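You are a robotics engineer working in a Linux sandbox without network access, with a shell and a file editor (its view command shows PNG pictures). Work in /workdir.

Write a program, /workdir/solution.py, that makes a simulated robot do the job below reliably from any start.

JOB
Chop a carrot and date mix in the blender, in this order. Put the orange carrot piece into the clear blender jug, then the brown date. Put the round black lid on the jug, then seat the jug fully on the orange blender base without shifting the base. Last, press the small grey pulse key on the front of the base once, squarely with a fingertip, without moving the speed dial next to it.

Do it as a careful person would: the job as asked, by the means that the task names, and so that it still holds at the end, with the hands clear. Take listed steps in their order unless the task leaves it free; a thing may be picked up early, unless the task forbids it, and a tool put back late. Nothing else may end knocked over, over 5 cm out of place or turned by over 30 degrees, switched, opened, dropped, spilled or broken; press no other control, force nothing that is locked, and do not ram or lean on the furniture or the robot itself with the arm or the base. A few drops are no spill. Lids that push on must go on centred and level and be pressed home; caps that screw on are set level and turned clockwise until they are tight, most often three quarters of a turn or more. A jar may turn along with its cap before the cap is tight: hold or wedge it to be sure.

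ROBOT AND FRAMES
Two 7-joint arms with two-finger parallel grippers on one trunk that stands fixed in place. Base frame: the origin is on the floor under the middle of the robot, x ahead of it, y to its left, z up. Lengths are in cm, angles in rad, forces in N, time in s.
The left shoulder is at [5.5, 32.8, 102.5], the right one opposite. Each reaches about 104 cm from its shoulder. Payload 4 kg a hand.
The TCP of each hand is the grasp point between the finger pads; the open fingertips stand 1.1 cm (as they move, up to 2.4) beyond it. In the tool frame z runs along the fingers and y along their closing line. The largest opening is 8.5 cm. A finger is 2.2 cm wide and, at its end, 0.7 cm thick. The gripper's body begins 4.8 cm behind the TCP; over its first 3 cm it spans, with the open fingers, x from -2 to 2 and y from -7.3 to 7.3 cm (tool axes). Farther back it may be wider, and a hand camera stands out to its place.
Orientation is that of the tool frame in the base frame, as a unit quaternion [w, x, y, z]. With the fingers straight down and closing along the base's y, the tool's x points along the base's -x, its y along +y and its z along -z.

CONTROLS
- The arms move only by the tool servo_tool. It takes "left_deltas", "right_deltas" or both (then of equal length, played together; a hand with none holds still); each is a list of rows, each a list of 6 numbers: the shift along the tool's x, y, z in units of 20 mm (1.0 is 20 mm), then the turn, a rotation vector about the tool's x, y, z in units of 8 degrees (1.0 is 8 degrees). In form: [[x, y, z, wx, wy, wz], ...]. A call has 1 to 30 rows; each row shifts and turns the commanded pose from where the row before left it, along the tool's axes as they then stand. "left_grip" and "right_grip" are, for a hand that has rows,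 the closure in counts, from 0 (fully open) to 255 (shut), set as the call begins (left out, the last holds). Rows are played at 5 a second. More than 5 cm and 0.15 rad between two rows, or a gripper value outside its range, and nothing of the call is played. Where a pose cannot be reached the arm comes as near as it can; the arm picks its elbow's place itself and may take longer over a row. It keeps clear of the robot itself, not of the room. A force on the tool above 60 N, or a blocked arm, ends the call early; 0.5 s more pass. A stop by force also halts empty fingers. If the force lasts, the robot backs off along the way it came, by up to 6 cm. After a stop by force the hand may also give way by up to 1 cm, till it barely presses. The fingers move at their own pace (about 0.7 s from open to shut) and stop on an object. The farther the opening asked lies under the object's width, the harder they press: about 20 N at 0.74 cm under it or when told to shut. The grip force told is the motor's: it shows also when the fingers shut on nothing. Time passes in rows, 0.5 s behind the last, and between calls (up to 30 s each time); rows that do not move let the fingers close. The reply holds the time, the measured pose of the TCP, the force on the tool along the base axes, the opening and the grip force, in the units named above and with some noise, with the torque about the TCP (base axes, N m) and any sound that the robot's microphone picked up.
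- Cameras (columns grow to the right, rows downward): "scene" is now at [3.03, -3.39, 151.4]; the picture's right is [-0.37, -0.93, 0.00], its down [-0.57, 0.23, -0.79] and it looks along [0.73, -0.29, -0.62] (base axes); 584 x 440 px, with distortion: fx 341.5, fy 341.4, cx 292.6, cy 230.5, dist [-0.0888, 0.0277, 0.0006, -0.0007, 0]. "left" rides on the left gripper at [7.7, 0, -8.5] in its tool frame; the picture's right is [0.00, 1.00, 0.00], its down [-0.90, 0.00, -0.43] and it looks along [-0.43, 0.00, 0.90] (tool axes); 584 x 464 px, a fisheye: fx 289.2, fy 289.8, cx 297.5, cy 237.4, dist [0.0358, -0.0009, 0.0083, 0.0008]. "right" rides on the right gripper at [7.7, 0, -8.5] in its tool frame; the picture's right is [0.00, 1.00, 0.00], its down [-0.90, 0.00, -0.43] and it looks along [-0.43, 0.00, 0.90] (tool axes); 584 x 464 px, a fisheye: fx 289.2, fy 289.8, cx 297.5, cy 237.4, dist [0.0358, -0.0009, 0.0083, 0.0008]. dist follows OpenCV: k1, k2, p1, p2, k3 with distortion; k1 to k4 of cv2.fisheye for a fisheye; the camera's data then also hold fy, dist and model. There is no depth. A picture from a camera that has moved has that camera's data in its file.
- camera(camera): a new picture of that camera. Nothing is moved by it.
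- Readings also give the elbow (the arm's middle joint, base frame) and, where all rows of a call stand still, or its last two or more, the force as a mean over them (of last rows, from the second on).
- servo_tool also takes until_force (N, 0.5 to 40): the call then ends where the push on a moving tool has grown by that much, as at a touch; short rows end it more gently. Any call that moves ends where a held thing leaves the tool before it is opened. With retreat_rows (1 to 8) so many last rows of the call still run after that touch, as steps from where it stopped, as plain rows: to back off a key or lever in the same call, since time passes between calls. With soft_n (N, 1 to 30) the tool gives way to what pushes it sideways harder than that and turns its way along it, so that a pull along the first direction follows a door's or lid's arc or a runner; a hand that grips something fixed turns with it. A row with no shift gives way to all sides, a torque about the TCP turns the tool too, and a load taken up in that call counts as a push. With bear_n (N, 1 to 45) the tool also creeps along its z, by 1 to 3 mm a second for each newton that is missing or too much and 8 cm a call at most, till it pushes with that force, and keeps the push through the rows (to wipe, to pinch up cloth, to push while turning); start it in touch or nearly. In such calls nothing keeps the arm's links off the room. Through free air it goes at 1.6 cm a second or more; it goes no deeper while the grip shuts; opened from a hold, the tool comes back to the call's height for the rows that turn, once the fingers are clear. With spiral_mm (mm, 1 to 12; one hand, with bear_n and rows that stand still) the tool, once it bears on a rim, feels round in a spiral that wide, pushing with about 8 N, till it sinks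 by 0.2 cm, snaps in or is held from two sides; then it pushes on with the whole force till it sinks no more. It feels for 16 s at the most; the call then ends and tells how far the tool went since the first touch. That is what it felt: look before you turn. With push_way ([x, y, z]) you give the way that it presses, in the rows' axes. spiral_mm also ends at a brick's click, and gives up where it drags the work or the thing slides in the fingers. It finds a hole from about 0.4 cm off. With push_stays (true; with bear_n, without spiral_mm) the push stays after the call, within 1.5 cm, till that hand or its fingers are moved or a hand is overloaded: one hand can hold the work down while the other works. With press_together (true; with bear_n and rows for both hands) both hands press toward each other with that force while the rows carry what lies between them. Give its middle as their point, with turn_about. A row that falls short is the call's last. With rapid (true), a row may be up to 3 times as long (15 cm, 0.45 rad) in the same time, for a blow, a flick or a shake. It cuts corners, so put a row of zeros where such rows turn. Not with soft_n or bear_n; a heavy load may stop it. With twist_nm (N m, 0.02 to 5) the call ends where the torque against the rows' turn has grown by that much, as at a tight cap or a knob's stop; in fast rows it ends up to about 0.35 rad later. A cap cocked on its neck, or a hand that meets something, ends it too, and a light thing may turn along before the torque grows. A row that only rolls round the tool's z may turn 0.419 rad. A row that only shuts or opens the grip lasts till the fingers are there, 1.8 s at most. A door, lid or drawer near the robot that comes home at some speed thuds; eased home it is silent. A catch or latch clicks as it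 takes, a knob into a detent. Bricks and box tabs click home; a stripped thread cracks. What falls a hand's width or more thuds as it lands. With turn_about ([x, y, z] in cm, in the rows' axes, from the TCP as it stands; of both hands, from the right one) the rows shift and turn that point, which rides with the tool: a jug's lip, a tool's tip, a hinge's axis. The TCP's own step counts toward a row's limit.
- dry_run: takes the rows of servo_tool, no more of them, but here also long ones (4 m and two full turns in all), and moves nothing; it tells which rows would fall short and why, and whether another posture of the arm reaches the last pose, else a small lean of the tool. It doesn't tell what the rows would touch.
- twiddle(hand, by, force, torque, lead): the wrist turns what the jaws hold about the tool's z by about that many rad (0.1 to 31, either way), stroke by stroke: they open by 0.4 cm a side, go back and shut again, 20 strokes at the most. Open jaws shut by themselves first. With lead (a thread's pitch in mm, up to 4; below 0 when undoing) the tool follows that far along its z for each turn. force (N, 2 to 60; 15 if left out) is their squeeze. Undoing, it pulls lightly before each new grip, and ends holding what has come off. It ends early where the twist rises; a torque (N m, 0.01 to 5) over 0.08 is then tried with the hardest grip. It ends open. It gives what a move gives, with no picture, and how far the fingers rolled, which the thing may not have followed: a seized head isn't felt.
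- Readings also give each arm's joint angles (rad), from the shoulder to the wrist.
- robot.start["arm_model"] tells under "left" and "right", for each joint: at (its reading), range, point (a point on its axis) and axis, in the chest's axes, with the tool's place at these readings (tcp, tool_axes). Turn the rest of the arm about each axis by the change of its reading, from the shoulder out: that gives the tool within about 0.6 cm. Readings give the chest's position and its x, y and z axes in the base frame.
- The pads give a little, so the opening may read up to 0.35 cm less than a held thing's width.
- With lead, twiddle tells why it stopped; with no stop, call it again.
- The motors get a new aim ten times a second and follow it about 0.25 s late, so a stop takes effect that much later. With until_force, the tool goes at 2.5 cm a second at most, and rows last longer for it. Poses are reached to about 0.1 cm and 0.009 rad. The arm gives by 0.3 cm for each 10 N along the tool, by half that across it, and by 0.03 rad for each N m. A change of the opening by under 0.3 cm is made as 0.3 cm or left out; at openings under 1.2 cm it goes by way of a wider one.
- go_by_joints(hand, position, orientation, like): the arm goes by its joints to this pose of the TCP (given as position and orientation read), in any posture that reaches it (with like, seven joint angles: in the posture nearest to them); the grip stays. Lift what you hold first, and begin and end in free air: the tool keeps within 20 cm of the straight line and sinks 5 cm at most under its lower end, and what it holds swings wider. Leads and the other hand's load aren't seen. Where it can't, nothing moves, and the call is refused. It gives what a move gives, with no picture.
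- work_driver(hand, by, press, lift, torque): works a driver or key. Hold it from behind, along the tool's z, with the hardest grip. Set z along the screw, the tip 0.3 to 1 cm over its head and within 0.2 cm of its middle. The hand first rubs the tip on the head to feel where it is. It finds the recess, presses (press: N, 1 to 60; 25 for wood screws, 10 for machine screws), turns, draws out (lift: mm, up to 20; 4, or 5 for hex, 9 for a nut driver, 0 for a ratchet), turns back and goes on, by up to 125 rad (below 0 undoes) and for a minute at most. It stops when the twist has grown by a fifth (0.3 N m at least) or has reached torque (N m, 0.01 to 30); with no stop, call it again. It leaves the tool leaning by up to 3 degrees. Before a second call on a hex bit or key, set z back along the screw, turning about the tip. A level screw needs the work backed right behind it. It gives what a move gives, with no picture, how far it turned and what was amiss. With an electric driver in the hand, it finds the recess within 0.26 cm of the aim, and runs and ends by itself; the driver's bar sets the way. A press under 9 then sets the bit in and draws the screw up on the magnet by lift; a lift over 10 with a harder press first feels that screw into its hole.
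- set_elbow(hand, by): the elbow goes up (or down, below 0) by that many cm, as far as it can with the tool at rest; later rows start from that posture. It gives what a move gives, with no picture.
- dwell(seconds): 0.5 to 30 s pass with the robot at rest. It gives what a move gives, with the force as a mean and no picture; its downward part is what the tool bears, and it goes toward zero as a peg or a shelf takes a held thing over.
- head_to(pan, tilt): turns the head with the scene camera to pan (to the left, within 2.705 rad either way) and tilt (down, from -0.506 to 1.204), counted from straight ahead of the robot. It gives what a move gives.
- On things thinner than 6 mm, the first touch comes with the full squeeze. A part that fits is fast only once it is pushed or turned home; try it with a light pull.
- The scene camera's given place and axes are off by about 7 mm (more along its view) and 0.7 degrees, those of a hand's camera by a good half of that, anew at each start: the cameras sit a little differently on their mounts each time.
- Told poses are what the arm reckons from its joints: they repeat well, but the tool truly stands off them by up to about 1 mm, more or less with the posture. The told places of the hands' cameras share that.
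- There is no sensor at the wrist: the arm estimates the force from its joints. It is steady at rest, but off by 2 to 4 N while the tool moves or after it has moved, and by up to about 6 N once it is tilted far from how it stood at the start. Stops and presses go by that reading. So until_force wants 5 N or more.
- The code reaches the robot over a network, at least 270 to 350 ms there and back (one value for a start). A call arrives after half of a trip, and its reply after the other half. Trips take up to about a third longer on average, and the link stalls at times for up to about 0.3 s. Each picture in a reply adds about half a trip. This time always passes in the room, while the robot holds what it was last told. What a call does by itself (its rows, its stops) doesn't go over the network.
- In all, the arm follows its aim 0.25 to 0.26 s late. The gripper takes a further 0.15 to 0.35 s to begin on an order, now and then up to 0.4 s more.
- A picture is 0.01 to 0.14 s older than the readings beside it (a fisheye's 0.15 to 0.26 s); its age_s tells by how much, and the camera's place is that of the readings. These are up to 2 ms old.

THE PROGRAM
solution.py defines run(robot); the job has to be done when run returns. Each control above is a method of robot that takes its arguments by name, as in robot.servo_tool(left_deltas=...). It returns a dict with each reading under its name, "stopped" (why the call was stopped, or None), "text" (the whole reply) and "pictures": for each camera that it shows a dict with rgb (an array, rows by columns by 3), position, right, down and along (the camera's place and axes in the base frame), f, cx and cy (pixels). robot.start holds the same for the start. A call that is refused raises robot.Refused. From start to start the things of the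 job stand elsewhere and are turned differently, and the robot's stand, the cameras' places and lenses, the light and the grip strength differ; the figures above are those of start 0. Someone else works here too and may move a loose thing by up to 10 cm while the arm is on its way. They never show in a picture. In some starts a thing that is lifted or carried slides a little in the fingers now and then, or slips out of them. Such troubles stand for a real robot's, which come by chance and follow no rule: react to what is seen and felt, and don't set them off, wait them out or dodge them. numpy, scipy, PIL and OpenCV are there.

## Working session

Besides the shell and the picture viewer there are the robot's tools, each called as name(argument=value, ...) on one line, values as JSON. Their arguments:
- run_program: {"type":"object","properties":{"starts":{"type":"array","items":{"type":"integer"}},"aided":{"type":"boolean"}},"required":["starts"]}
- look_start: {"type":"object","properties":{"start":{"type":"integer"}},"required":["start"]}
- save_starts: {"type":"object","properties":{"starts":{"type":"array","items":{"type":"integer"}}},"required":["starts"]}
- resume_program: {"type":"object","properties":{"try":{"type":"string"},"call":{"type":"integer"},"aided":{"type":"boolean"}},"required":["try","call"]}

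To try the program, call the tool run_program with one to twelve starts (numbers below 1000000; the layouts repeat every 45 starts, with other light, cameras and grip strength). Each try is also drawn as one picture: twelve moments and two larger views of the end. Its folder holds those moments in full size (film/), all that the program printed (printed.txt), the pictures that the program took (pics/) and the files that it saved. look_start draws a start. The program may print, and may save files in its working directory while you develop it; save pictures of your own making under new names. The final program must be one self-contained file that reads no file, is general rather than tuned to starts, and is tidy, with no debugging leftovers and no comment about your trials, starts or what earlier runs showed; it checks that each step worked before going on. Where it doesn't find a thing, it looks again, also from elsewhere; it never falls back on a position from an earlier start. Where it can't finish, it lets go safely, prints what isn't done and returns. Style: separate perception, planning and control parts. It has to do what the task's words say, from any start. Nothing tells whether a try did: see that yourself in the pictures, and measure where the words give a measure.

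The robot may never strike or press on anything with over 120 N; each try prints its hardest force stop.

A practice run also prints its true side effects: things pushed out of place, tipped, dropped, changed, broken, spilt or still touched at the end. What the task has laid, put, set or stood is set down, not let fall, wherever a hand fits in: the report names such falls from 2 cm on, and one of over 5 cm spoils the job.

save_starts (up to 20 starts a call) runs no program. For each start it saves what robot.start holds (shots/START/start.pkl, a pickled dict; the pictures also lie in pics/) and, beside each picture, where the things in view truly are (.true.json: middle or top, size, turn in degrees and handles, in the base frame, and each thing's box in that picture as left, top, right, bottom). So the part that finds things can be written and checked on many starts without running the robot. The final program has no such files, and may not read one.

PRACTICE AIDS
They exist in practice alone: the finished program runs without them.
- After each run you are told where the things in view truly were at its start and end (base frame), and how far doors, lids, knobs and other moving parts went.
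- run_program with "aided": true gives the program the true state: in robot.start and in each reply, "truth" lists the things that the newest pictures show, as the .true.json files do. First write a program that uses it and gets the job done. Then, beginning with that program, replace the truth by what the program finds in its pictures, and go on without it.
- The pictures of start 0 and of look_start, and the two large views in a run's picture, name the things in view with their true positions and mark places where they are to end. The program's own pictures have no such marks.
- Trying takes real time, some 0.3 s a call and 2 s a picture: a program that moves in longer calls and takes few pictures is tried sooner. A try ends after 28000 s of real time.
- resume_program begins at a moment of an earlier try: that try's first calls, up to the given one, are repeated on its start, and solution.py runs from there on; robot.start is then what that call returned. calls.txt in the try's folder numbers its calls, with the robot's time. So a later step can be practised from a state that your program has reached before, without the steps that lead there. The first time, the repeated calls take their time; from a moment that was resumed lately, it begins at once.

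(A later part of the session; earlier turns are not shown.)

```bash
cd /workdir; cat > tab.py <<'E'
import json,glob,pickle,os,numpy as np
seen=set()
for s in sorted(int(x) for x in os.listdir('shots')):
    T={}
    for c in ['scene','right','left']:
        for t in json.load(open(f'shots/{s}/pics/000_{c}.true.json'))['things']:
            T[t['name']]=t
            if t['name'] not in seen:
                seen.add(t['name']); print('   ',s,t)
    st=pickle.load(open(f'shots/{s}/start.pkl','rb'))
    def f(n):
        t=T.get(n)
        if not t: return '--'
        p=t.get('centre',t.get('top'))
        return f"{p[:2]} {t.get('yaw','')}"
    print(s,'car',f('carrot piece'),'date',f('date'),'lid',f('blender lid'),'jar',f('blender jar'),'drv',f('blender drive'), np.round(st['left_position']),np.round(st['right_position']), st['chest position'][2])
E
python3 tab.py
```

```text
    0 {'name': 'carrot piece', 'centre': [54.5, 10.1, 86.3], 'size': [3.0, 3.0, 5.5], 'yaw': -177.0, 'tilt': 92, 'foot_top_z': [84.5, 88.1], 'box': [134, 331, 163, 349]}
    0 {'name': 'blender jar', 'centre': [57.6, -38.1, 97.5], 'size': [15.0, 18.8, 25.0], 'yaw': 138.0, 'tilt': 0, 'foot_top_z': [84.9, 110.0], 'handles': [[52.0, -44.2, 100.7]], 'box': [303, 180, 383, 290]}
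    0 {'name': 'date', 'centre': [72.9, 16.2, 85.8], 'size': [3.8, 1.9, 1.8], 'yaw': 74.0, 'tilt': 12, 'foot_top_z': [84.7, 87.0], 'box': [113, 287, 128, 295]}
    0 {'name': 'blender lid', 'centre': [58.1, -14.4, 87.5], 'size': [16.0, 16.0, 5.2], 'yaw': -177.0, 'tilt': 0, 'foot_top_z': [84.9, 90.1], 'handles': [[58.1, -14.4, 89.1]], 'box': [217, 272, 284, 326]}
    0 {'name': 'blender jar mouth', 'top': [59.2, -36.4, 109.9], 'size': [14.0, 14.0], 'yaw': 138.0}
    0 {'name': 'blender drive', 'top': [79.2, -56.4, 101.5], 'size': [11.6, 11.6], 'yaw': -87.0}
    0 {'name': 'blender beater', 'centre': [59.2, -36.4, 88.0], 'moves': 'turns', 'axis': [0.0, 0.0, 1.0], 'pivot': [59.2, -36.4, 87.9], 'now': -0.0, 'shut_open': [0.0, 360.0], 'box': [326, 260, 334, 274]}
    0 {'name': 'faceted water tumbler', 'centre': [64.2, 48.7, 93.8], 'size': [7.0, 7.0, 11.0], 'yaw': -177.0, 'tilt': 180, 'foot_top_z': [88.3, 99.3]}
    0 {'name': 'juicer switch', 'centre': [72.9, -31.9, 91.5], 'handles': [[72.5, -32.2, 91.2]], 'moves': 'turns', 'axis': [-0.58, 0.81, 0.0], 'pivot': [73.9, -31.2, 91.9], 'now': -0.0, 'shut_open': [0.0, 44.0], 'box': [291, 227, 299, 234]}
    0 {'name': '10 litre water bottle', 'centre': [29.6, -75.9, 108.0], 'size': [18.4, 18.4, 40.0], 'yaw': -177.0, 'tilt': 0, 'foot_top_z': [88.0, 128.0]}
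    0 {'name': '20 litre water bottle', 'centre': [8.0, -65.9, 111.0], 'size': [25.6, 25.6, 46.0], 'yaw': -177.0, 'tilt': 0, 'foot_top_z': [88.0, 134.0], 'box': [579, 424, 599, 463]}
0 car [54.5, 10.1] -177.0 date [72.9, 16.2] 74.0 lid [58.1, -14.4] -177.0 jar [57.6, -38.1] 138.0 drv [79.2, -56.4] -87.0 [ 37.  34. 113.] [ 37. -33. 113.] 102.47
    1 {'name': 'blender pulse key', 'centre': [65.3, -73.7, 96.4], 'handles': [[64.9, -73.7, 96.4]], 'moves': 'slides', 'axis': [1.0, -0.09, 0.0], 'now': -0.0, 'shut_open': [0.0, 0.4]}
    1 {'name': 'blender speed dial', 'centre': [65.2, -67.5, 95.7], 'handles': [[64.5, -67.4, 95.7]], 'moves': 'turns', 'axis': [1.0, -0.09, 0.0], 'pivot': [66.4, -67.6, 95.7], 'now': 0.0, 'shut_open': [0.0, 100.0]}
1 car [61.1, -1.4] 175.0 date [66.8, 8.9] 158.0 lid [60.0, -18.9] 83.0 jar [57.4, -49.5] 130.0 drv -- [ 37.  34. 113.] [ 37. -34. 113.] 102.49
    2 {'name': 'steel table spoon', 'centre': [47.7, 56.3, 94.1], 'size': [18.8, 3.5, 1.0], 'yaw': 48.0, 'tilt': 69, 'foot_top_z': [85.1, 103.1], 'handles': [[48.7, 57.4, 90.6]], 'box': [205, 214, 221, 227]}
    2 {'name': 'cutlery basket', 'centre': [51.3, 60.2, 91.5], 'size': [14.4, 13.7, 13.0], 'yaw': -133.0, 'tilt': 0, 'foot_top_z': [84.9, 98.0], 'box': [186, 195, 240, 260]}
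    2 {'name': 'deep plastic bowl', 'centre': [62.1, -58.2, 115.4], 'size': [15.0, 14.3, 14.0], 'yaw': -133.0, 'tilt': 180, 'foot_top_z': [108.4, 122.4]}
    2 {'name': 'dish liquid bottle', 'centre': [34.3, -44.2, 102.9], 'size': [7.2, 5.4, 29.8], 'yaw': -103.0, 'tilt': 0, 'foot_top_z': [88.0, 117.8]}
2 car [29.8, 51.0] -133.0 date [43.2, 47.0] -154.0 lid [49.5, 36.1] -133.0 jar [65.9, 19.0] -178.0 drv [94.1, 21.0] -43.0 [ 37.  34. 113.] [ 62. -19. 113.] 102.46
    3 {'name': 'centrifugal juicer', 'centre': [78.3, -35.5, 102.9], 'size': [27.4, 23.0, 36.0], 'yaw': -94.0, 'tilt': 0, 'foot_top_z': [84.9, 120.9], 'box': [247, 88, 332, 221]}
3 car [58.8, 0.4] 176.0 date [56.0, 11.5] 20.0 lid [59.4, -24.4] 176.0 jar [56.0, -47.8] 131.0 drv [75.1, -68.7] -94.0 [ 37.  34. 113.] [ 50. -34. 113.] 102.49
4 car [59.0, 8.8] -173.0 date [70.2, 11.2] -158.0 lid [64.3, -15.4] -173.0 jar [65.5, -39.0] 142.0 drv [88.3, -55.8] -83.0 [ 37.  33. 113.] [ 37. -34. 113.] 102.49
5 car [56.5, 5.7] 178.0 date [66.6, 6.9] 2.0 lid [58.2, -19.0] 178.0 jar [56.0, -42.5] 133.0 drv [76.1, -62.5] -92.0 [ 37.  34. 113.] [ 37. -34. 113.] 102.48
6 car [32.3, 48.1] -133.0 date [30.4, 54.5] 67.0 lid [51.9, 32.9] -133.0 jar [68.0, 15.5] -178.0 drv [96.2, 17.2] -43.0 [ 37.  34. 113.] [ 36. -26. 113.] 102.47
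7 car [58.0, 9.1] -178.0 date [66.8, 2.7] 133.0 lid [61.3, -15.5] -178.0 jar [60.5, -39.2] 137.0 drv [81.9, -57.8] -88.0 [ 37.  34. 113.] [ 37. -34. 113.] 102.5
8 car [56.2, 11.8] -174.0 date [64.9, 6.1] -55.0 lid [60.9, -12.6] -174.0 jar [61.7, -36.2] 141.0 drv [84.1, -53.5] -84.0 [ 37.  34. 113.] [ 37. -34. 113.] 102.47
9 car [55.9, 1.4] -179.0 date [62.9, 0.0] -73.0 lid [58.7, -23.3] -179.0 jar [57.5, -46.9] 136.0 drv -- [ 37.  34. 113.] [ 37. -34. 113.] 102.49
10 car [59.7, 6.9] -179.0 date [70.2, 11.1] -71.0 lid [62.4, -17.8] -179.0 jar [61.1, -41.4] 136.0 drv [81.9, -60.5] -89.0 [ 37.  34. 113.] [ 37. -34. 113.] 102.46
11 car [61.4, 2.1] 175.0 date [55.4, -7.9] -66.0 lid [61.6, -22.7] 175.0 jar [57.9, -46.0] 130.0 drv -- [ 37.  34. 113.] [ 37. -33. 113.] 102.47
12 car [55.6, 6.1] -179.0 date [51.9, -5.8] -107.0 lid [58.6, -18.5] -179.0 jar [57.6, -42.1] 136.0 drv [78.6, -61.0] -89.0 [ 37.  34. 113.] [ 37. -34. 113.] 102.48
13 car [58.9, 3.1] -178.0 date [64.4, 10.0] 58.0 lid [61.9, -21.5] -178.0 jar [61.0, -45.1] 137.0 drv [82.1, -63.9] -88.0 [ 37.  34. 113.] [ 37. -34. 113.] 102.48
14 car [58.8, 11.7] -174.0 date [64.2, 22.8] 99.0 lid [60.9, -12.7] 6.0 jar [64.8, -36.2] 141.0 drv [87.3, -53.3] -84.0 [ 37.  33. 113.] [ 37. -34. 113.] 102.5
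15 car [37.7, 43.7] -140.0 date [51.7, 39.6] -104.0 lid [55.4, 26.4] -140.0 jar [69.5, 7.4] 175.0 drv [97.8, 6.0] -50.0 [ 37.  34. 113.] [ 49. -23. 113.] 102.47
16 car [61.8, -1.4] 174.0 date [61.8, -8.2] -177.0 lid [61.5, -26.2] 174.0 jar [57.5, -49.5] 129.0 drv -- [ 37.  33. 113.] [ 37. -34. 113.] 102.48
    17 {'name': 'blender', 'centre': [74.6, -64.5, 93.9], 'size': [19.6, 19.8, 18.0], 'yaw': -93.0, 'tilt': 0, 'foot_top_z': [84.9, 102.9], 'box': [275, 132, 336, 180]}
17 car [57.1, 4.2] 177.0 date [53.6, -7.5] -9.0 lid [58.1, -20.6] 177.0 jar [55.2, -44.0] 132.0 drv -- [ 37.  34. 113.] [ 50. -34. 113.] 102.49
18 car [56.4, 7.7] -178.0 date [62.8, 2.8] -69.0 lid [57.2, -13.5] -91.0 jar [59.1, -40.5] 137.0 drv [80.4, -59.1] -88.0 [ 37.  34. 113.] [ 37. -34. 113.] 102.49
19 car [56.9, 5.7] 178.0 date [67.3, 1.3] 38.0 lid [56.3, -16.9] 92.0 jar [55.7, -42.6] 133.0 drv -- [ 37.  34. 113.] [ 50. -34. 113.] 102.49
20 car [54.8, 13.2] -174.0 date [62.9, 6.2] -140.0 lid [59.6, -11.1] -174.0 jar [60.4, -34.8] 141.0 drv [82.8, -52.0] -84.0 [ 37.  34. 113.] [ 37. -34. 113.] 102.48
21 car [54.7, 2.9] -180.0 date [68.0, 7.2] 57.0 lid [57.2, -21.8] -180.0 jar [55.7, -45.4] 135.0 drv [76.4, -64.7] -90.0 [ 37.  34. 113.] [ 37. -34. 113.] 102.48
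22 car [56.5, 6.2] 180.0 date [55.9, -0.3] 63.0 lid [58.8, -18.4] 180.0 jar [57.1, -42.0] 135.0 drv -- [ 37.  34. 113.] [ 37. -34. 113.] 102.48
23 car [59.7, -0.4] 177.0 date [64.2, 6.4] 153.0 lid [58.8, -24.2] -84.0 jar [58.1, -48.7] 132.0 drv -- [ 37.  34. 113.] [ 37. -34. 113.] 102.48
24 car [60.2, 4.3] -178.0 date [58.5, 12.1] 85.0 lid [63.5, -20.3] -178.0 jar [62.7, -43.9] 137.0 drv [84.0, -62.6] -88.0 [ 37.  34. 113.] [ 50. -34. 113.] 102.48
25 car [59.1, 6.6] -176.0 date [61.2, -1.0] 79.0 lid [61.3, -16.2] -84.0 jar [63.5, -41.5] 139.0 drv -- [ 37.  34. 113.] [ 50. -34. 113.] 102.48
26 car [51.1, -37.5] 139.0 date [58.2, -43.9] -136.0 lid [36.8, -57.7] 139.0 jar [20.1, -74.5] 94.0 drv [23.0, -102.6] -131.0 [ 37.  34. 113.] [ 50. -34. 113.] 102.47
27 car [34.9, 43.6] -138.0 date [42.8, 47.5] -160.0 lid [53.2, 26.9] -138.0 jar [67.9, 8.4] 177.0 drv [96.2, 7.9] -48.0 [ 50.  34. 113.] [ 48. -23. 113.] 102.49
28 car [57.1, 2.5] 176.0 date [66.2, 5.2] 115.0 lid [57.9, -22.3] 176.0 jar [54.8, -45.7] 131.0 drv -- [ 37.  34. 113.] [ 37. -33. 113.] 102.48
29 car [58.4, 10.9] -175.0 date [56.8, 19.8] -132.0 lid [62.8, -13.5] -175.0 jar [63.1, -37.1] 140.0 drv [85.2, -54.8] -85.0 [ 37.  34. 113.] [ 37. -34. 113.] 102.48
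30 car [62.9, 7.9] -179.0 date [58.6, -1.4] 52.0 lid [65.8, -16.8] -179.0 jar [64.8, -40.4] 136.0 drv -- [ 37.  33. 113.] [ 37. -34. 113.] 102.48
31 car [57.2, 11.8] -173.0 date [67.1, 14.4] 80.0 lid [62.4, -12.4] -173.0 jar [63.5, -36.0] 142.0 drv [86.2, -52.9] -83.0 [ 37.  34. 113.] [ 37. -34. 113.] 102.47
    32 {'name': 'lid', 'centre': [38.2, -44.4, 117.3], 'size': [3.4, 3.4, 1.6], 'yaw': -103.0, 'tilt': 0, 'foot_top_z': [116.5, 118.1]}
32 car [33.8, 50.8] -133.0 date [38.6, 57.8] -163.0 lid [53.6, 35.8] -133.0 jar [69.9, 18.7] -178.0 drv [98.1, 20.7] -43.0 [ 37.  34. 113.] [ 36. -26. 113.] 102.49
33 car [61.1, 12.8] -173.0 date [67.5, 9.1] 10.0 lid [66.3, -11.4] -173.0 jar [67.5, -35.1] 142.0 drv [90.2, -51.9] -83.0 [ 37.  34. 113.] [ 37. -34. 113.] 102.49
34 car [60.9, 0.4] 175.0 date [62.0, -7.2] -52.0 lid [61.3, -24.4] 175.0 jar [57.8, -47.8] 130.0 drv -- [ 37.  34. 113.] [ 50. -34. 113.] 102.5
35 car [27.2, 49.5] -128.0 date [25.5, 56.5] -130.0 lid [48.0, 36.1] -128.0 jar [65.6, 20.2] -173.0 drv [93.6, 24.4] -38.0 [ 37.  34. 113.] [ 36. -26. 113.] 102.48
36 car [31.2, 50.0] -131.0 date [21.0, 55.1] -104.0 lid [51.3, 35.5] -131.0 jar [68.0, 18.7] -176.0 drv [96.2, 21.4] -41.0 [ 37.  34. 113.] [ 36. -26. 113.] 102.48
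37 car [56.1, 7.0] -180.0 date [63.1, 1.3] 110.0 lid [57.0, -15.1] -93.0 jar [57.1, -41.3] 135.0 drv -- [ 37.  34. 113.] [ 37. -34. 113.] 102.48
38 car [57.4, -2.9] 177.0 date [56.5, 4.8] 52.0 lid [58.5, -27.7] 177.0 jar [55.8, -51.2] 132.0 drv -- [ 37.  34. 113.] [ 37. -33. 113.] 102.5
39 car [60.5, 9.0] -176.0 date [68.1, 4.9] 105.0 lid [64.7, -15.5] -176.0 jar [64.9, -39.1] 139.0 drv [87.0, -56.9] -86.0 [ 37.  34. 113.] [ 37. -34. 113.] 102.48
40 car [59.1, 0.1] 177.0 date [60.6, 10.9] 100.0 lid [58.1, -14.8] 86.0 jar [57.3, -48.1] 132.0 drv -- [ 37.  34. 113.] [ 37. -34. 113.] 102.46
41 car [60.1, -0.4] 174.0 date [70.7, 4.7] -83.0 lid [59.8, -25.2] 174.0 jar [55.7, -48.5] 129.0 drv -- [ 37.  33. 113.] [ 37. -34. 113.] 102.46
42 car [52.6, -35.8] 138.0 date [48.6, -48.8] -93.0 lid [36.5, -54.6] 144.0 jar [21.1, -72.4] 93.0 drv [23.6, -100.5] -132.0 [ 37.  34. 113.] [ 37. -34. 113.] 102.47
43 car [60.6, 9.5] -178.0 date [79.6, 13.5] 160.0 lid [63.9, -15.0] -178.0 jar [63.2, -38.7] 137.0 drv [84.5, -57.3] -88.0 [ 37.  34. 113.] [ 37. -34. 113.] 102.49
44 car [62.3, 9.5] -177.0 date [70.4, 4.8] 176.0 lid [65.9, -15.0] -177.0 jar [65.5, -38.7] 138.0 drv [87.0, -57.0] -87.0 [ 37.  34. 113.] [ 37. -34. 113.] 102.48
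45 car [54.5, 10.1] -177.0 date [72.9, 16.2] 74.0 lid [58.1, -14.4] -177.0 jar [57.6, -38.1] 138.0 drv [79.2, -56.4] -87.0 [ 37.  34. 113.] [ 37. -34. 113.] 102.5
47 car [29.8, 51.0] -133.0 date [43.2, 47.0] -154.0 lid [49.5, 36.1] -133.0 jar [65.9, 19.0] -178.0 drv [94.1, 21.0] -43.0 [ 19.  65. 113.] [ 62. -19. 113.] 102.49
71 car [51.1, -37.5] 139.0 date [58.2, -43.9] -136.0 lid [36.8, -57.7] 139.0 jar [20.1, -74.5] 94.0 drv -- [ 37.  33. 113.] [ 37. -34. 113.] 102.5
90 car [54.5, 10.1] -177.0 date [72.9, 16.2] 74.0 lid [58.1, -14.4] -177.0 jar [57.6, -38.1] 138.0 drv [79.2, -56.4] -87.0 [ 37.  34. 113.] [ 37. -34. 113.] 102.47
116 car [51.1, -37.5] 139.0 date [58.2, -43.9] -136.0 lid [36.8, -57.7] 139.0 jar [20.1, -74.5] 94.0 drv -- [ 37.  34. 113.] [ 37. -34. 113.] 102.48
```

```bash
cd /workdir; cat > tab2.py <<'E'
import json,glob,pickle,os,numpy as np
for s in range(45):
    T={}
    for c in ['scene','right','left']:
        for t in json.load(open(f'shots/{s}/pics/000_{c}.true.json'))['things']:
            T[t['name']]=t
    th=np.radians(T['blender jar']['yaw']-135)
    R=np.array([[np.cos(th),-np.sin(th)],[np.sin(th),np.cos(th)]])
    if 'blender drive' in T: o=np.array(T['blender drive']['top'][:2]); k='D'
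    elif 'juicer switch' in T: o=np.array(T['juicer switch']['centre'][:2])-R@np.array([-5.0,24.8]); k='s'
    else: o=np.array(T['carrot piece']['centre'][:2])-R@np.array([-21.2,67.7]); k='c'
    def f(n):
        t=T.get(n)
        if not t: return '--'
        p=t.get('centre',t.get('top'))
        return f"{np.round(R.T@(np.array(p[:2])-o),1).tolist()}"+(f"{(t['yaw']-np.degrees(th)+180)%360-180:.0f}" if 'yaw' in t else '')
    print(s,k,'th%.0f'%np.degrees(th),'rob',np.round(R.T@-o).tolist(),'car',f('carrot piece'),'date',f('date'),'lid',f('blender lid'),'jar',f('blender jar'),'key',f('blender pulse key'),f('blender speed dial'))
    if s in(2,3,17,32,26,42,0): print('     ',{n:f(n) for n in T})
E
python3 tab2.py
python3 - <<'E'
from PIL import Image
W=Image.new('RGB',(584*3,440*3))
for i,s in enumerate([26,42,71,47,15,27,35,36,17]):
    W.paste(Image.open(f'/workdir/shots/{s}/pics/000_scene.png'),(584*(i%3),440*(i//3)))
W.save(f'/workdir/pics/m1.png')
E
```

```text
0 D th3 rob [-76.0, 60.0] car [-21.2, 67.7]-180 date [-2.5, 72.8]71 lid [-18.9, 43.0]-180 jar [-20.6, 19.4]135 key -- --
      {'carrot piece': '[-21.2, 67.7]-180', 'blender jar': '[-20.6, 19.4]135', 'date': '[-2.5, 72.8]71', 'blender lid': '[-18.9, 43.0]-180', 'blender jar mouth': '[-18.9, 21.0]135', 'blender drive': '[0.0, 0.0]-90', 'blender beater': '[-18.9, 21.0]', 'faceted water tumbler': '[-7.3, 115.4]-180', 'juicer switch': '[-5.0, 24.8]', '10 litre water bottle': '[-50.6, -16.9]-180', '20 litre water bottle': '[-71.6, -5.8]-180'}
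1 s th-5 rob [-82.0, 64.0] car [-21.1, 67.7]-180 date [-16.3, 78.4]163 lid [-20.7, 50.1]88 jar [-20.6, 19.4]135 key [-10.6, -4.0] [-11.3, 2.2]
2 D th-313 rob [-80.0, 54.0] car [-21.9, 67.5]-180 date [-15.7, 55.0]159 lid [-19.4, 42.9]-180 jar [-20.7, 19.3]135 key -- [-11.2, 2.2]
      {'carrot piece': '[-21.9, 67.5]-180', 'blender jar': '[-20.7, 19.3]135', 'date': '[-15.7, 55.0]159', 'blender lid': '[-19.4, 42.9]-180', 'blender jar mouth': '[-19.2, 20.8]135', 'blender drive': '[0.0, 0.0]-90', 'blender speed dial': '[-11.2, 2.2]', '10 litre water bottle': '[-50.3, -17.4]-180', '20 litre water bottle': '[-71.4, -6.6]-180', 'steel table spoon': '[3.8, 55.1]144', 'cutlery basket': '[-0.5, 58.0]-180', 'deep plastic bowl': '[-79.7, -30.6]-180', 'dish liquid bottle': '[-88.5, -0.7]-150'}
3 D th-4 rob [-80.0, 63.0] car [-21.1, 67.8]-180 date [-24.6, 78.7]24 lid [-18.8, 43.1]-180 jar [-20.5, 19.5]135 key [-10.5, -3.9] [-11.1, 2.2]
      {'carrot piece': '[-21.1, 67.8]-180', 'blender jar': '[-20.5, 19.5]135', 'date': '[-24.6, 78.7]24', 'blender lid': '[-18.8, 43.1]-180', 'blender drive': '[0.0, 0.0]-90', 'blender pulse key': '[-10.5, -3.9]', 'blender speed dial': '[-11.1, 2.2]', 'blender beater': '[-18.9, 21.1]', 'juicer switch': '[-4.9, 24.9]', 'centrifugal juicer': '[0.9, 33.3]-90', 'steel table spoon': '[-1.3, 63.1]-72', 'faceted water tumbler': '[-9.4, 105.7]-180', 'cutlery basket': '[0.3, 58.1]-180'}
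4 D th7 rob [-81.0, 66.0] car [-21.2, 67.7]-180 date [-9.8, 68.7]-165 lid [-18.9, 43.0]-180 jar [-20.6, 19.5]135 key -- [-11.1, 2.2]
5 D th-2 rob [-78.0, 60.0] car [-22.0, 67.5]-180 date [-11.9, 69.0]4 lid [-19.4, 42.8]-180 jar [-20.8, 19.3]135 key -- --
6 D th-313 rob [-78.0, 59.0] car [-21.0, 67.8]-180 date [-17.6, 73.6]20 lid [-18.7, 43.1]-180 jar [-20.5, 19.5]135 key -- [-11.1, 2.2]
7 D th2 rob [-80.0, 61.0] car [-21.6, 67.7]-180 date [-13.0, 61.0]131 lid [-19.1, 43.0]-180 jar [-20.7, 19.3]135 key -- --
8 D th6 rob [-78.0, 62.0] car [-20.9, 67.9]-180 date [-12.9, 61.3]-61 lid [-18.8, 43.1]-180 jar [-20.5, 19.5]135 key -- [-11.1, 2.3]
9 s th1 rob [-77.0, 67.0] car [-21.4, 67.7]-180 date [-14.4, 66.2]-74 lid [-19.0, 42.9]-180 jar [-20.6, 19.4]135 key -- --
10 D th1 rob [-81.0, 62.0] car [-21.0, 67.8]-180 date [-10.4, 71.8]-72 lid [-18.8, 43.0]-180 jar [-20.5, 19.5]135 key -- --
11 s th-5 rob [-82.0, 60.0] car [-21.3, 67.6]-180 date [-26.4, 57.2]-61 lid [-18.9, 43.0]-180 jar [-20.6, 19.4]135 key -- --
12 D th1 rob [-78.0, 62.0] car [-21.8, 67.5]-180 date [-25.7, 55.7]-108 lid [-19.3, 42.8]-180 jar [-20.7, 19.3]135 key -- --
13 D th2 rob [-80.0, 67.0] car [-20.8, 67.8]-180 date [-15.1, 74.5]56 lid [-18.7, 43.1]-180 jar [-20.4, 19.5]135 key -- --
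14 D th6 rob [-81.0, 62.0] car [-21.5, 67.6]-180 date [-15.0, 78.1]93 lid [-22.0, 43.1]0 jar [-20.6, 19.4]135 key -- [-11.1, 2.2]
15 D th40 rob [-79.0, 58.0] car [-21.8, 67.5]-180 date [-13.7, 55.4]-144 lid [-19.4, 42.9]-180 jar [-20.8, 19.3]135 key [-10.5, -4.1] [-11.2, 2.1]
16 s th-6 rob [-83.0, 63.0] car [-21.3, 67.6]-180 date [-20.6, 60.9]-171 lid [-19.0, 42.9]-180 jar [-20.5, 19.3]135 key [-10.5, -4.0] [-11.1, 2.1]
17 s th-3 rob [-78.0, 60.0] car [-21.3, 67.6]-180 date [-24.1, 55.7]-6 lid [-19.0, 42.9]-180 jar [-20.6, 19.4]135 key [-10.6, -4.1] [-11.2, 2.1]
      {'carrot piece': '[-21.3, 67.6]-180', 'blender jar': '[-20.6, 19.4]135', 'date': '[-24.1, 55.7]-6', 'blender lid': '[-19.0, 42.9]-180', 'blender pulse key': '[-10.6, -4.1]', 'blender speed dial': '[-11.2, 2.1]', 'blender beater': '[-19.0, 21.0]', 'juicer switch': '[-5.0, 24.8]', 'centrifugal juicer': '[0.8, 33.2]-90', 'steel table spoon': '[4.2, 54.8]144', 'faceted water tumbler': '[-7.3, 115.3]-180', 'blender': '[-0.2, -0.1]-90'}
18 D th2 rob [-78.0, 62.0] car [-21.7, 67.6]-180 date [-15.4, 62.5]-71 lid [-21.6, 46.4]-93 jar [-20.6, 19.3]135 key -- --
19 s th-2 rob [-78.0, 60.0] car [-21.1, 67.8]-180 date [-10.6, 63.7]40 lid [-20.9, 45.2]94 jar [-20.6, 19.5]135 key [-10.6, -4.0] [-11.2, 2.2]
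20 D th6 rob [-77.0, 60.0] car [-21.0, 67.8]-180 date [-13.7, 60.0]-146 lid [-18.8, 43.1]-180 jar [-20.5, 19.4]135 key -- [-11.1, 2.2]
21 D th0 rob [-76.0, 65.0] car [-21.7, 67.6]-180 date [-8.4, 71.9]57 lid [-19.2, 42.9]-180 jar [-20.7, 19.3]135 key -- --
22 s th0 rob [-78.0, 62.0] car [-21.2, 67.7]-180 date [-21.8, 61.2]63 lid [-18.9, 43.1]-180 jar [-20.6, 19.5]135 key -- --
23 s th-3 rob [-81.0, 65.0] car [-21.5, 67.6]-180 date [-17.3, 74.6]156 lid [-21.1, 43.8]-81 jar [-20.5, 19.3]135 key -- [-11.0, 2.2]
24 D th2 rob [-82.0, 65.0] car [-21.5, 67.7]-180 date [-22.9, 75.5]83 lid [-19.0, 43.0]-180 jar [-20.6, 19.4]135 key [-10.5, -4.0] [-11.1, 2.2]
25 s th4 rob [-81.0, 65.0] car [-21.6, 67.6]-180 date [-20.0, 59.8]75 lid [-21.0, 44.7]-88 jar [-20.5, 19.3]135 key -- [-11.0, 2.2]
26 D th-41 rob [-85.0, 62.0] car [-21.5, 67.6]-180 date [-11.9, 67.4]-95 lid [-19.0, 42.9]-180 jar [-20.6, 19.3]135 key -- [-11.1, 2.1]
      {'carrot piece': '[-21.5, 67.6]-180', 'blender jar': '[-20.6, 19.3]135', 'date': '[-11.9, 67.4]-95', 'blender lid': '[-19.0, 42.9]-180', 'blender jar mouth': '[-19.0, 21.0]135', 'blender drive': '[0.0, 0.0]-90', 'blender speed dial': '[-11.1, 2.1]', 'steel table spoon': '[4.1, 54.9]144', 'cutlery basket': '[-0.1, 58.0]-180', 'faceted water tumbler': '[-10.1, 105.6]-180'}
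27 D th42 rob [-77.0, 58.0] car [-21.7, 67.5]-180 date [-13.2, 65.2]158 lid [-19.2, 42.9]-180 jar [-20.7, 19.3]135 key [-10.4, -4.1] [-11.2, 2.1]
28 s th-4 rob [-78.0, 61.0] car [-21.6, 67.5]-180 date [-12.7, 70.9]119 lid [-19.1, 42.9]-180 jar [-20.6, 19.3]135 key [-10.3, -4.0] --
29 D th5 rob [-80.0, 62.0] car [-21.0, 67.8]-180 date [-21.8, 76.8]-137 lid [-18.7, 43.1]-180 jar [-20.5, 19.6]135 key -- [-11.1, 2.3]
30 c th1 rob [-84.0, 61.0] car [-21.2, 67.7]-180 date [-25.7, 58.5]51 lid [-18.7, 43.0]-180 jar [-20.1, 19.4]135 key -- [-10.6, 2.2]
31 D th7 rob [-79.0, 63.0] car [-20.9, 67.8]-180 date [-10.8, 69.1]73 lid [-18.7, 43.1]-180 jar [-20.5, 19.5]135 key -- [-11.1, 2.3]
32 D th-313 rob [-82.0, 58.0] car [-21.8, 67.6]-180 date [-13.4, 68.8]150 lid [-19.3, 42.8]-180 jar [-20.7, 19.3]135 key [-10.5, -4.0] [-11.2, 2.2]
      {'carrot piece': '[-21.8, 67.6]-180', 'blender jar': '[-20.7, 19.3]135', 'date': '[-13.4, 68.8]150', 'blender lid': '[-19.3, 42.8]-180', 'blender jar mouth': '[-19.2, 20.8]135', 'blender drive': '[0.0, 0.0]-90', 'blender pulse key': '[-10.5, -4.0]', 'blender speed dial': '[-11.2, 2.2]', 'lid': '[-88.5, -0.6]-150', '20 litre water bottle': '[-71.5, -6.5]-180', 'dish liquid bottle': '[-88.5, -0.6]-150', 'steel table spoon': '[3.8, 61.1]-144', 'cutlery basket': '[-0.4, 58.0]-180'}
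33 D th7 rob [-83.0, 63.0] car [-21.0, 67.8]-180 date [-15.1, 63.3]3 lid [-18.8, 43.1]-180 jar [-20.5, 19.4]135 key [-10.6, -3.9] [-11.1, 2.3]
34 s th-5 rob [-82.0, 62.0] car [-21.7, 67.5]-180 date [-19.9, 60.0]-47 lid [-19.1, 42.8]-180 jar [-20.6, 19.2]135 key [-10.3, -4.1] [-10.9, 2.1]
35 D th-308 rob [-77.0, 59.0] car [-21.1, 67.8]-180 date [-16.6, 73.4]178 lid [-18.9, 43.1]-180 jar [-20.5, 19.5]135 key [-10.5, -3.9] [-11.1, 2.2]
36 D th-311 rob [-79.0, 59.0] car [-21.1, 67.8]-180 date [-23.9, 78.9]-153 lid [-18.8, 43.1]-180 jar [-20.5, 19.5]135 key -- [-11.1, 2.3]
37 s th0 rob [-78.0, 61.0] car [-21.5, 67.6]-180 date [-14.5, 61.9]110 lid [-20.6, 45.5]-93 jar [-20.5, 19.3]135 key -- --
38 s th-3 rob [-79.0, 67.0] car [-21.5, 67.6]-180 date [-22.8, 75.2]55 lid [-19.1, 42.9]-180 jar [-20.5, 19.3]135 key [-10.4, -4.0] --
39 D th4 rob [-83.0, 63.0] car [-21.8, 67.6]-180 date [-14.5, 63.0]101 lid [-19.4, 42.9]-180 jar [-20.8, 19.3]135 key -- [-11.2, 2.1]
40 s th-3 rob [-80.0, 64.0] car [-21.3, 67.6]-180 date [-20.3, 78.5]103 lid [-21.5, 52.7]89 jar [-20.5, 19.4]135 key -- --
41 s th-6 rob [-81.0, 62.0] car [-21.3, 67.6]-180 date [-11.3, 73.8]-77 lid [-19.0, 42.9]-180 jar [-20.6, 19.3]135 key [-10.6, -4.0] [-11.3, 2.1]
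42 D th-42 rob [-85.0, 59.0] car [-21.7, 67.5]-180 date [-16.0, 55.1]-51 lid [-21.1, 42.7]-174 jar [-20.7, 19.2]135 key -- [-11.1, 2.1]
      {'carrot piece': '[-21.7, 67.5]-180', 'blender jar': '[-20.7, 19.2]135', 'date': '[-16.0, 55.1]-51', 'blender lid': '[-21.1, 42.7]-174', 'blender drive': '[0.0, 0.0]-90', 'blender speed dial': '[-11.1, 2.1]', 'steel table spoon': '[3.9, 54.9]144', 'cutlery basket': '[-0.4, 57.9]-180'}
43 D th2 rob [-82.0, 60.0] car [-21.6, 67.6]-180 date [-2.4, 70.9]158 lid [-19.1, 43.0]-180 jar [-20.6, 19.3]135 key -- [-11.1, 2.2]
44 D th3 rob [-84.0, 61.0] car [-21.2, 67.7]-180 date [-13.3, 62.6]173 lid [-18.9, 43.0]-180 jar [-20.5, 19.4]135 key -- [-11.1, 2.2]
```

View /workdir/pics/m1.png

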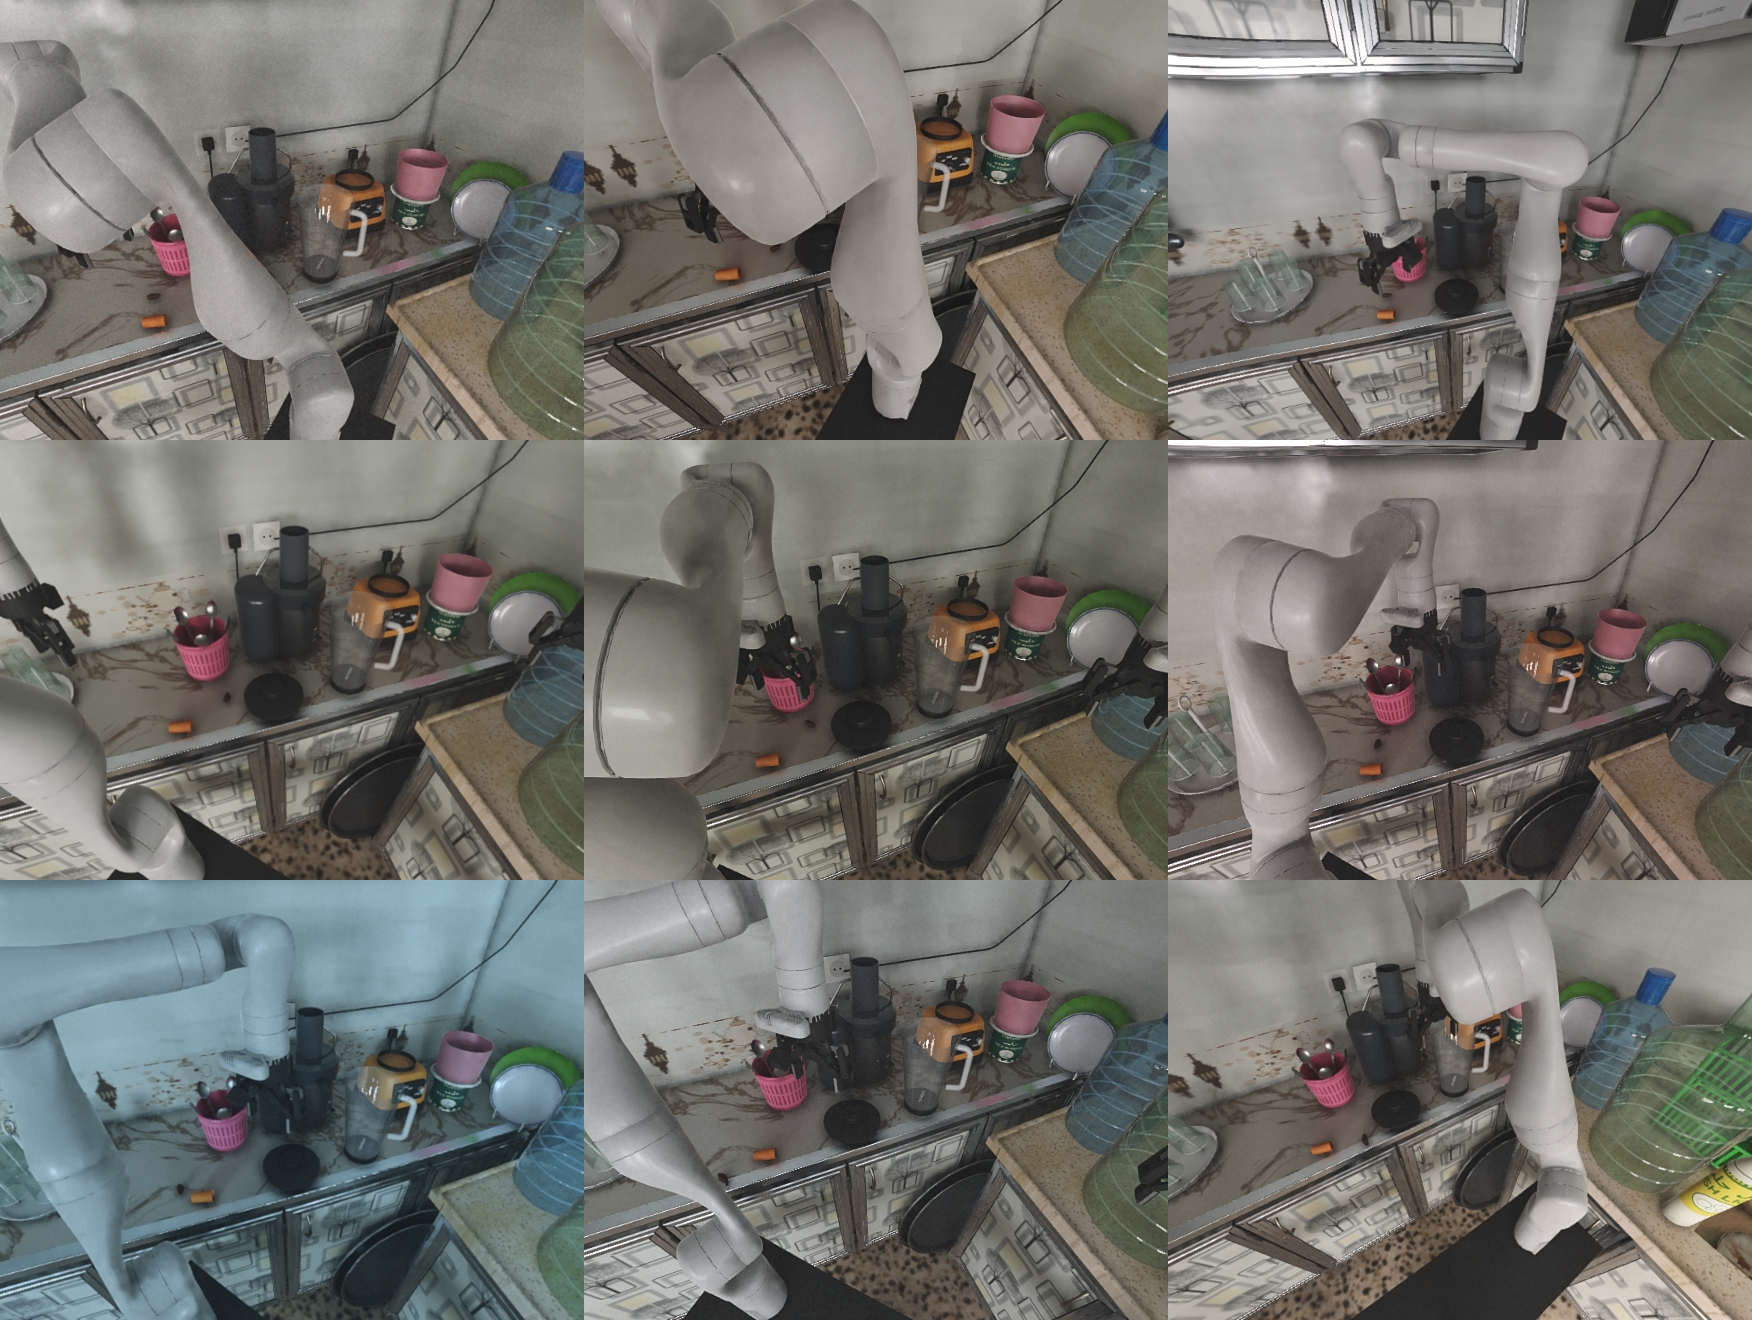

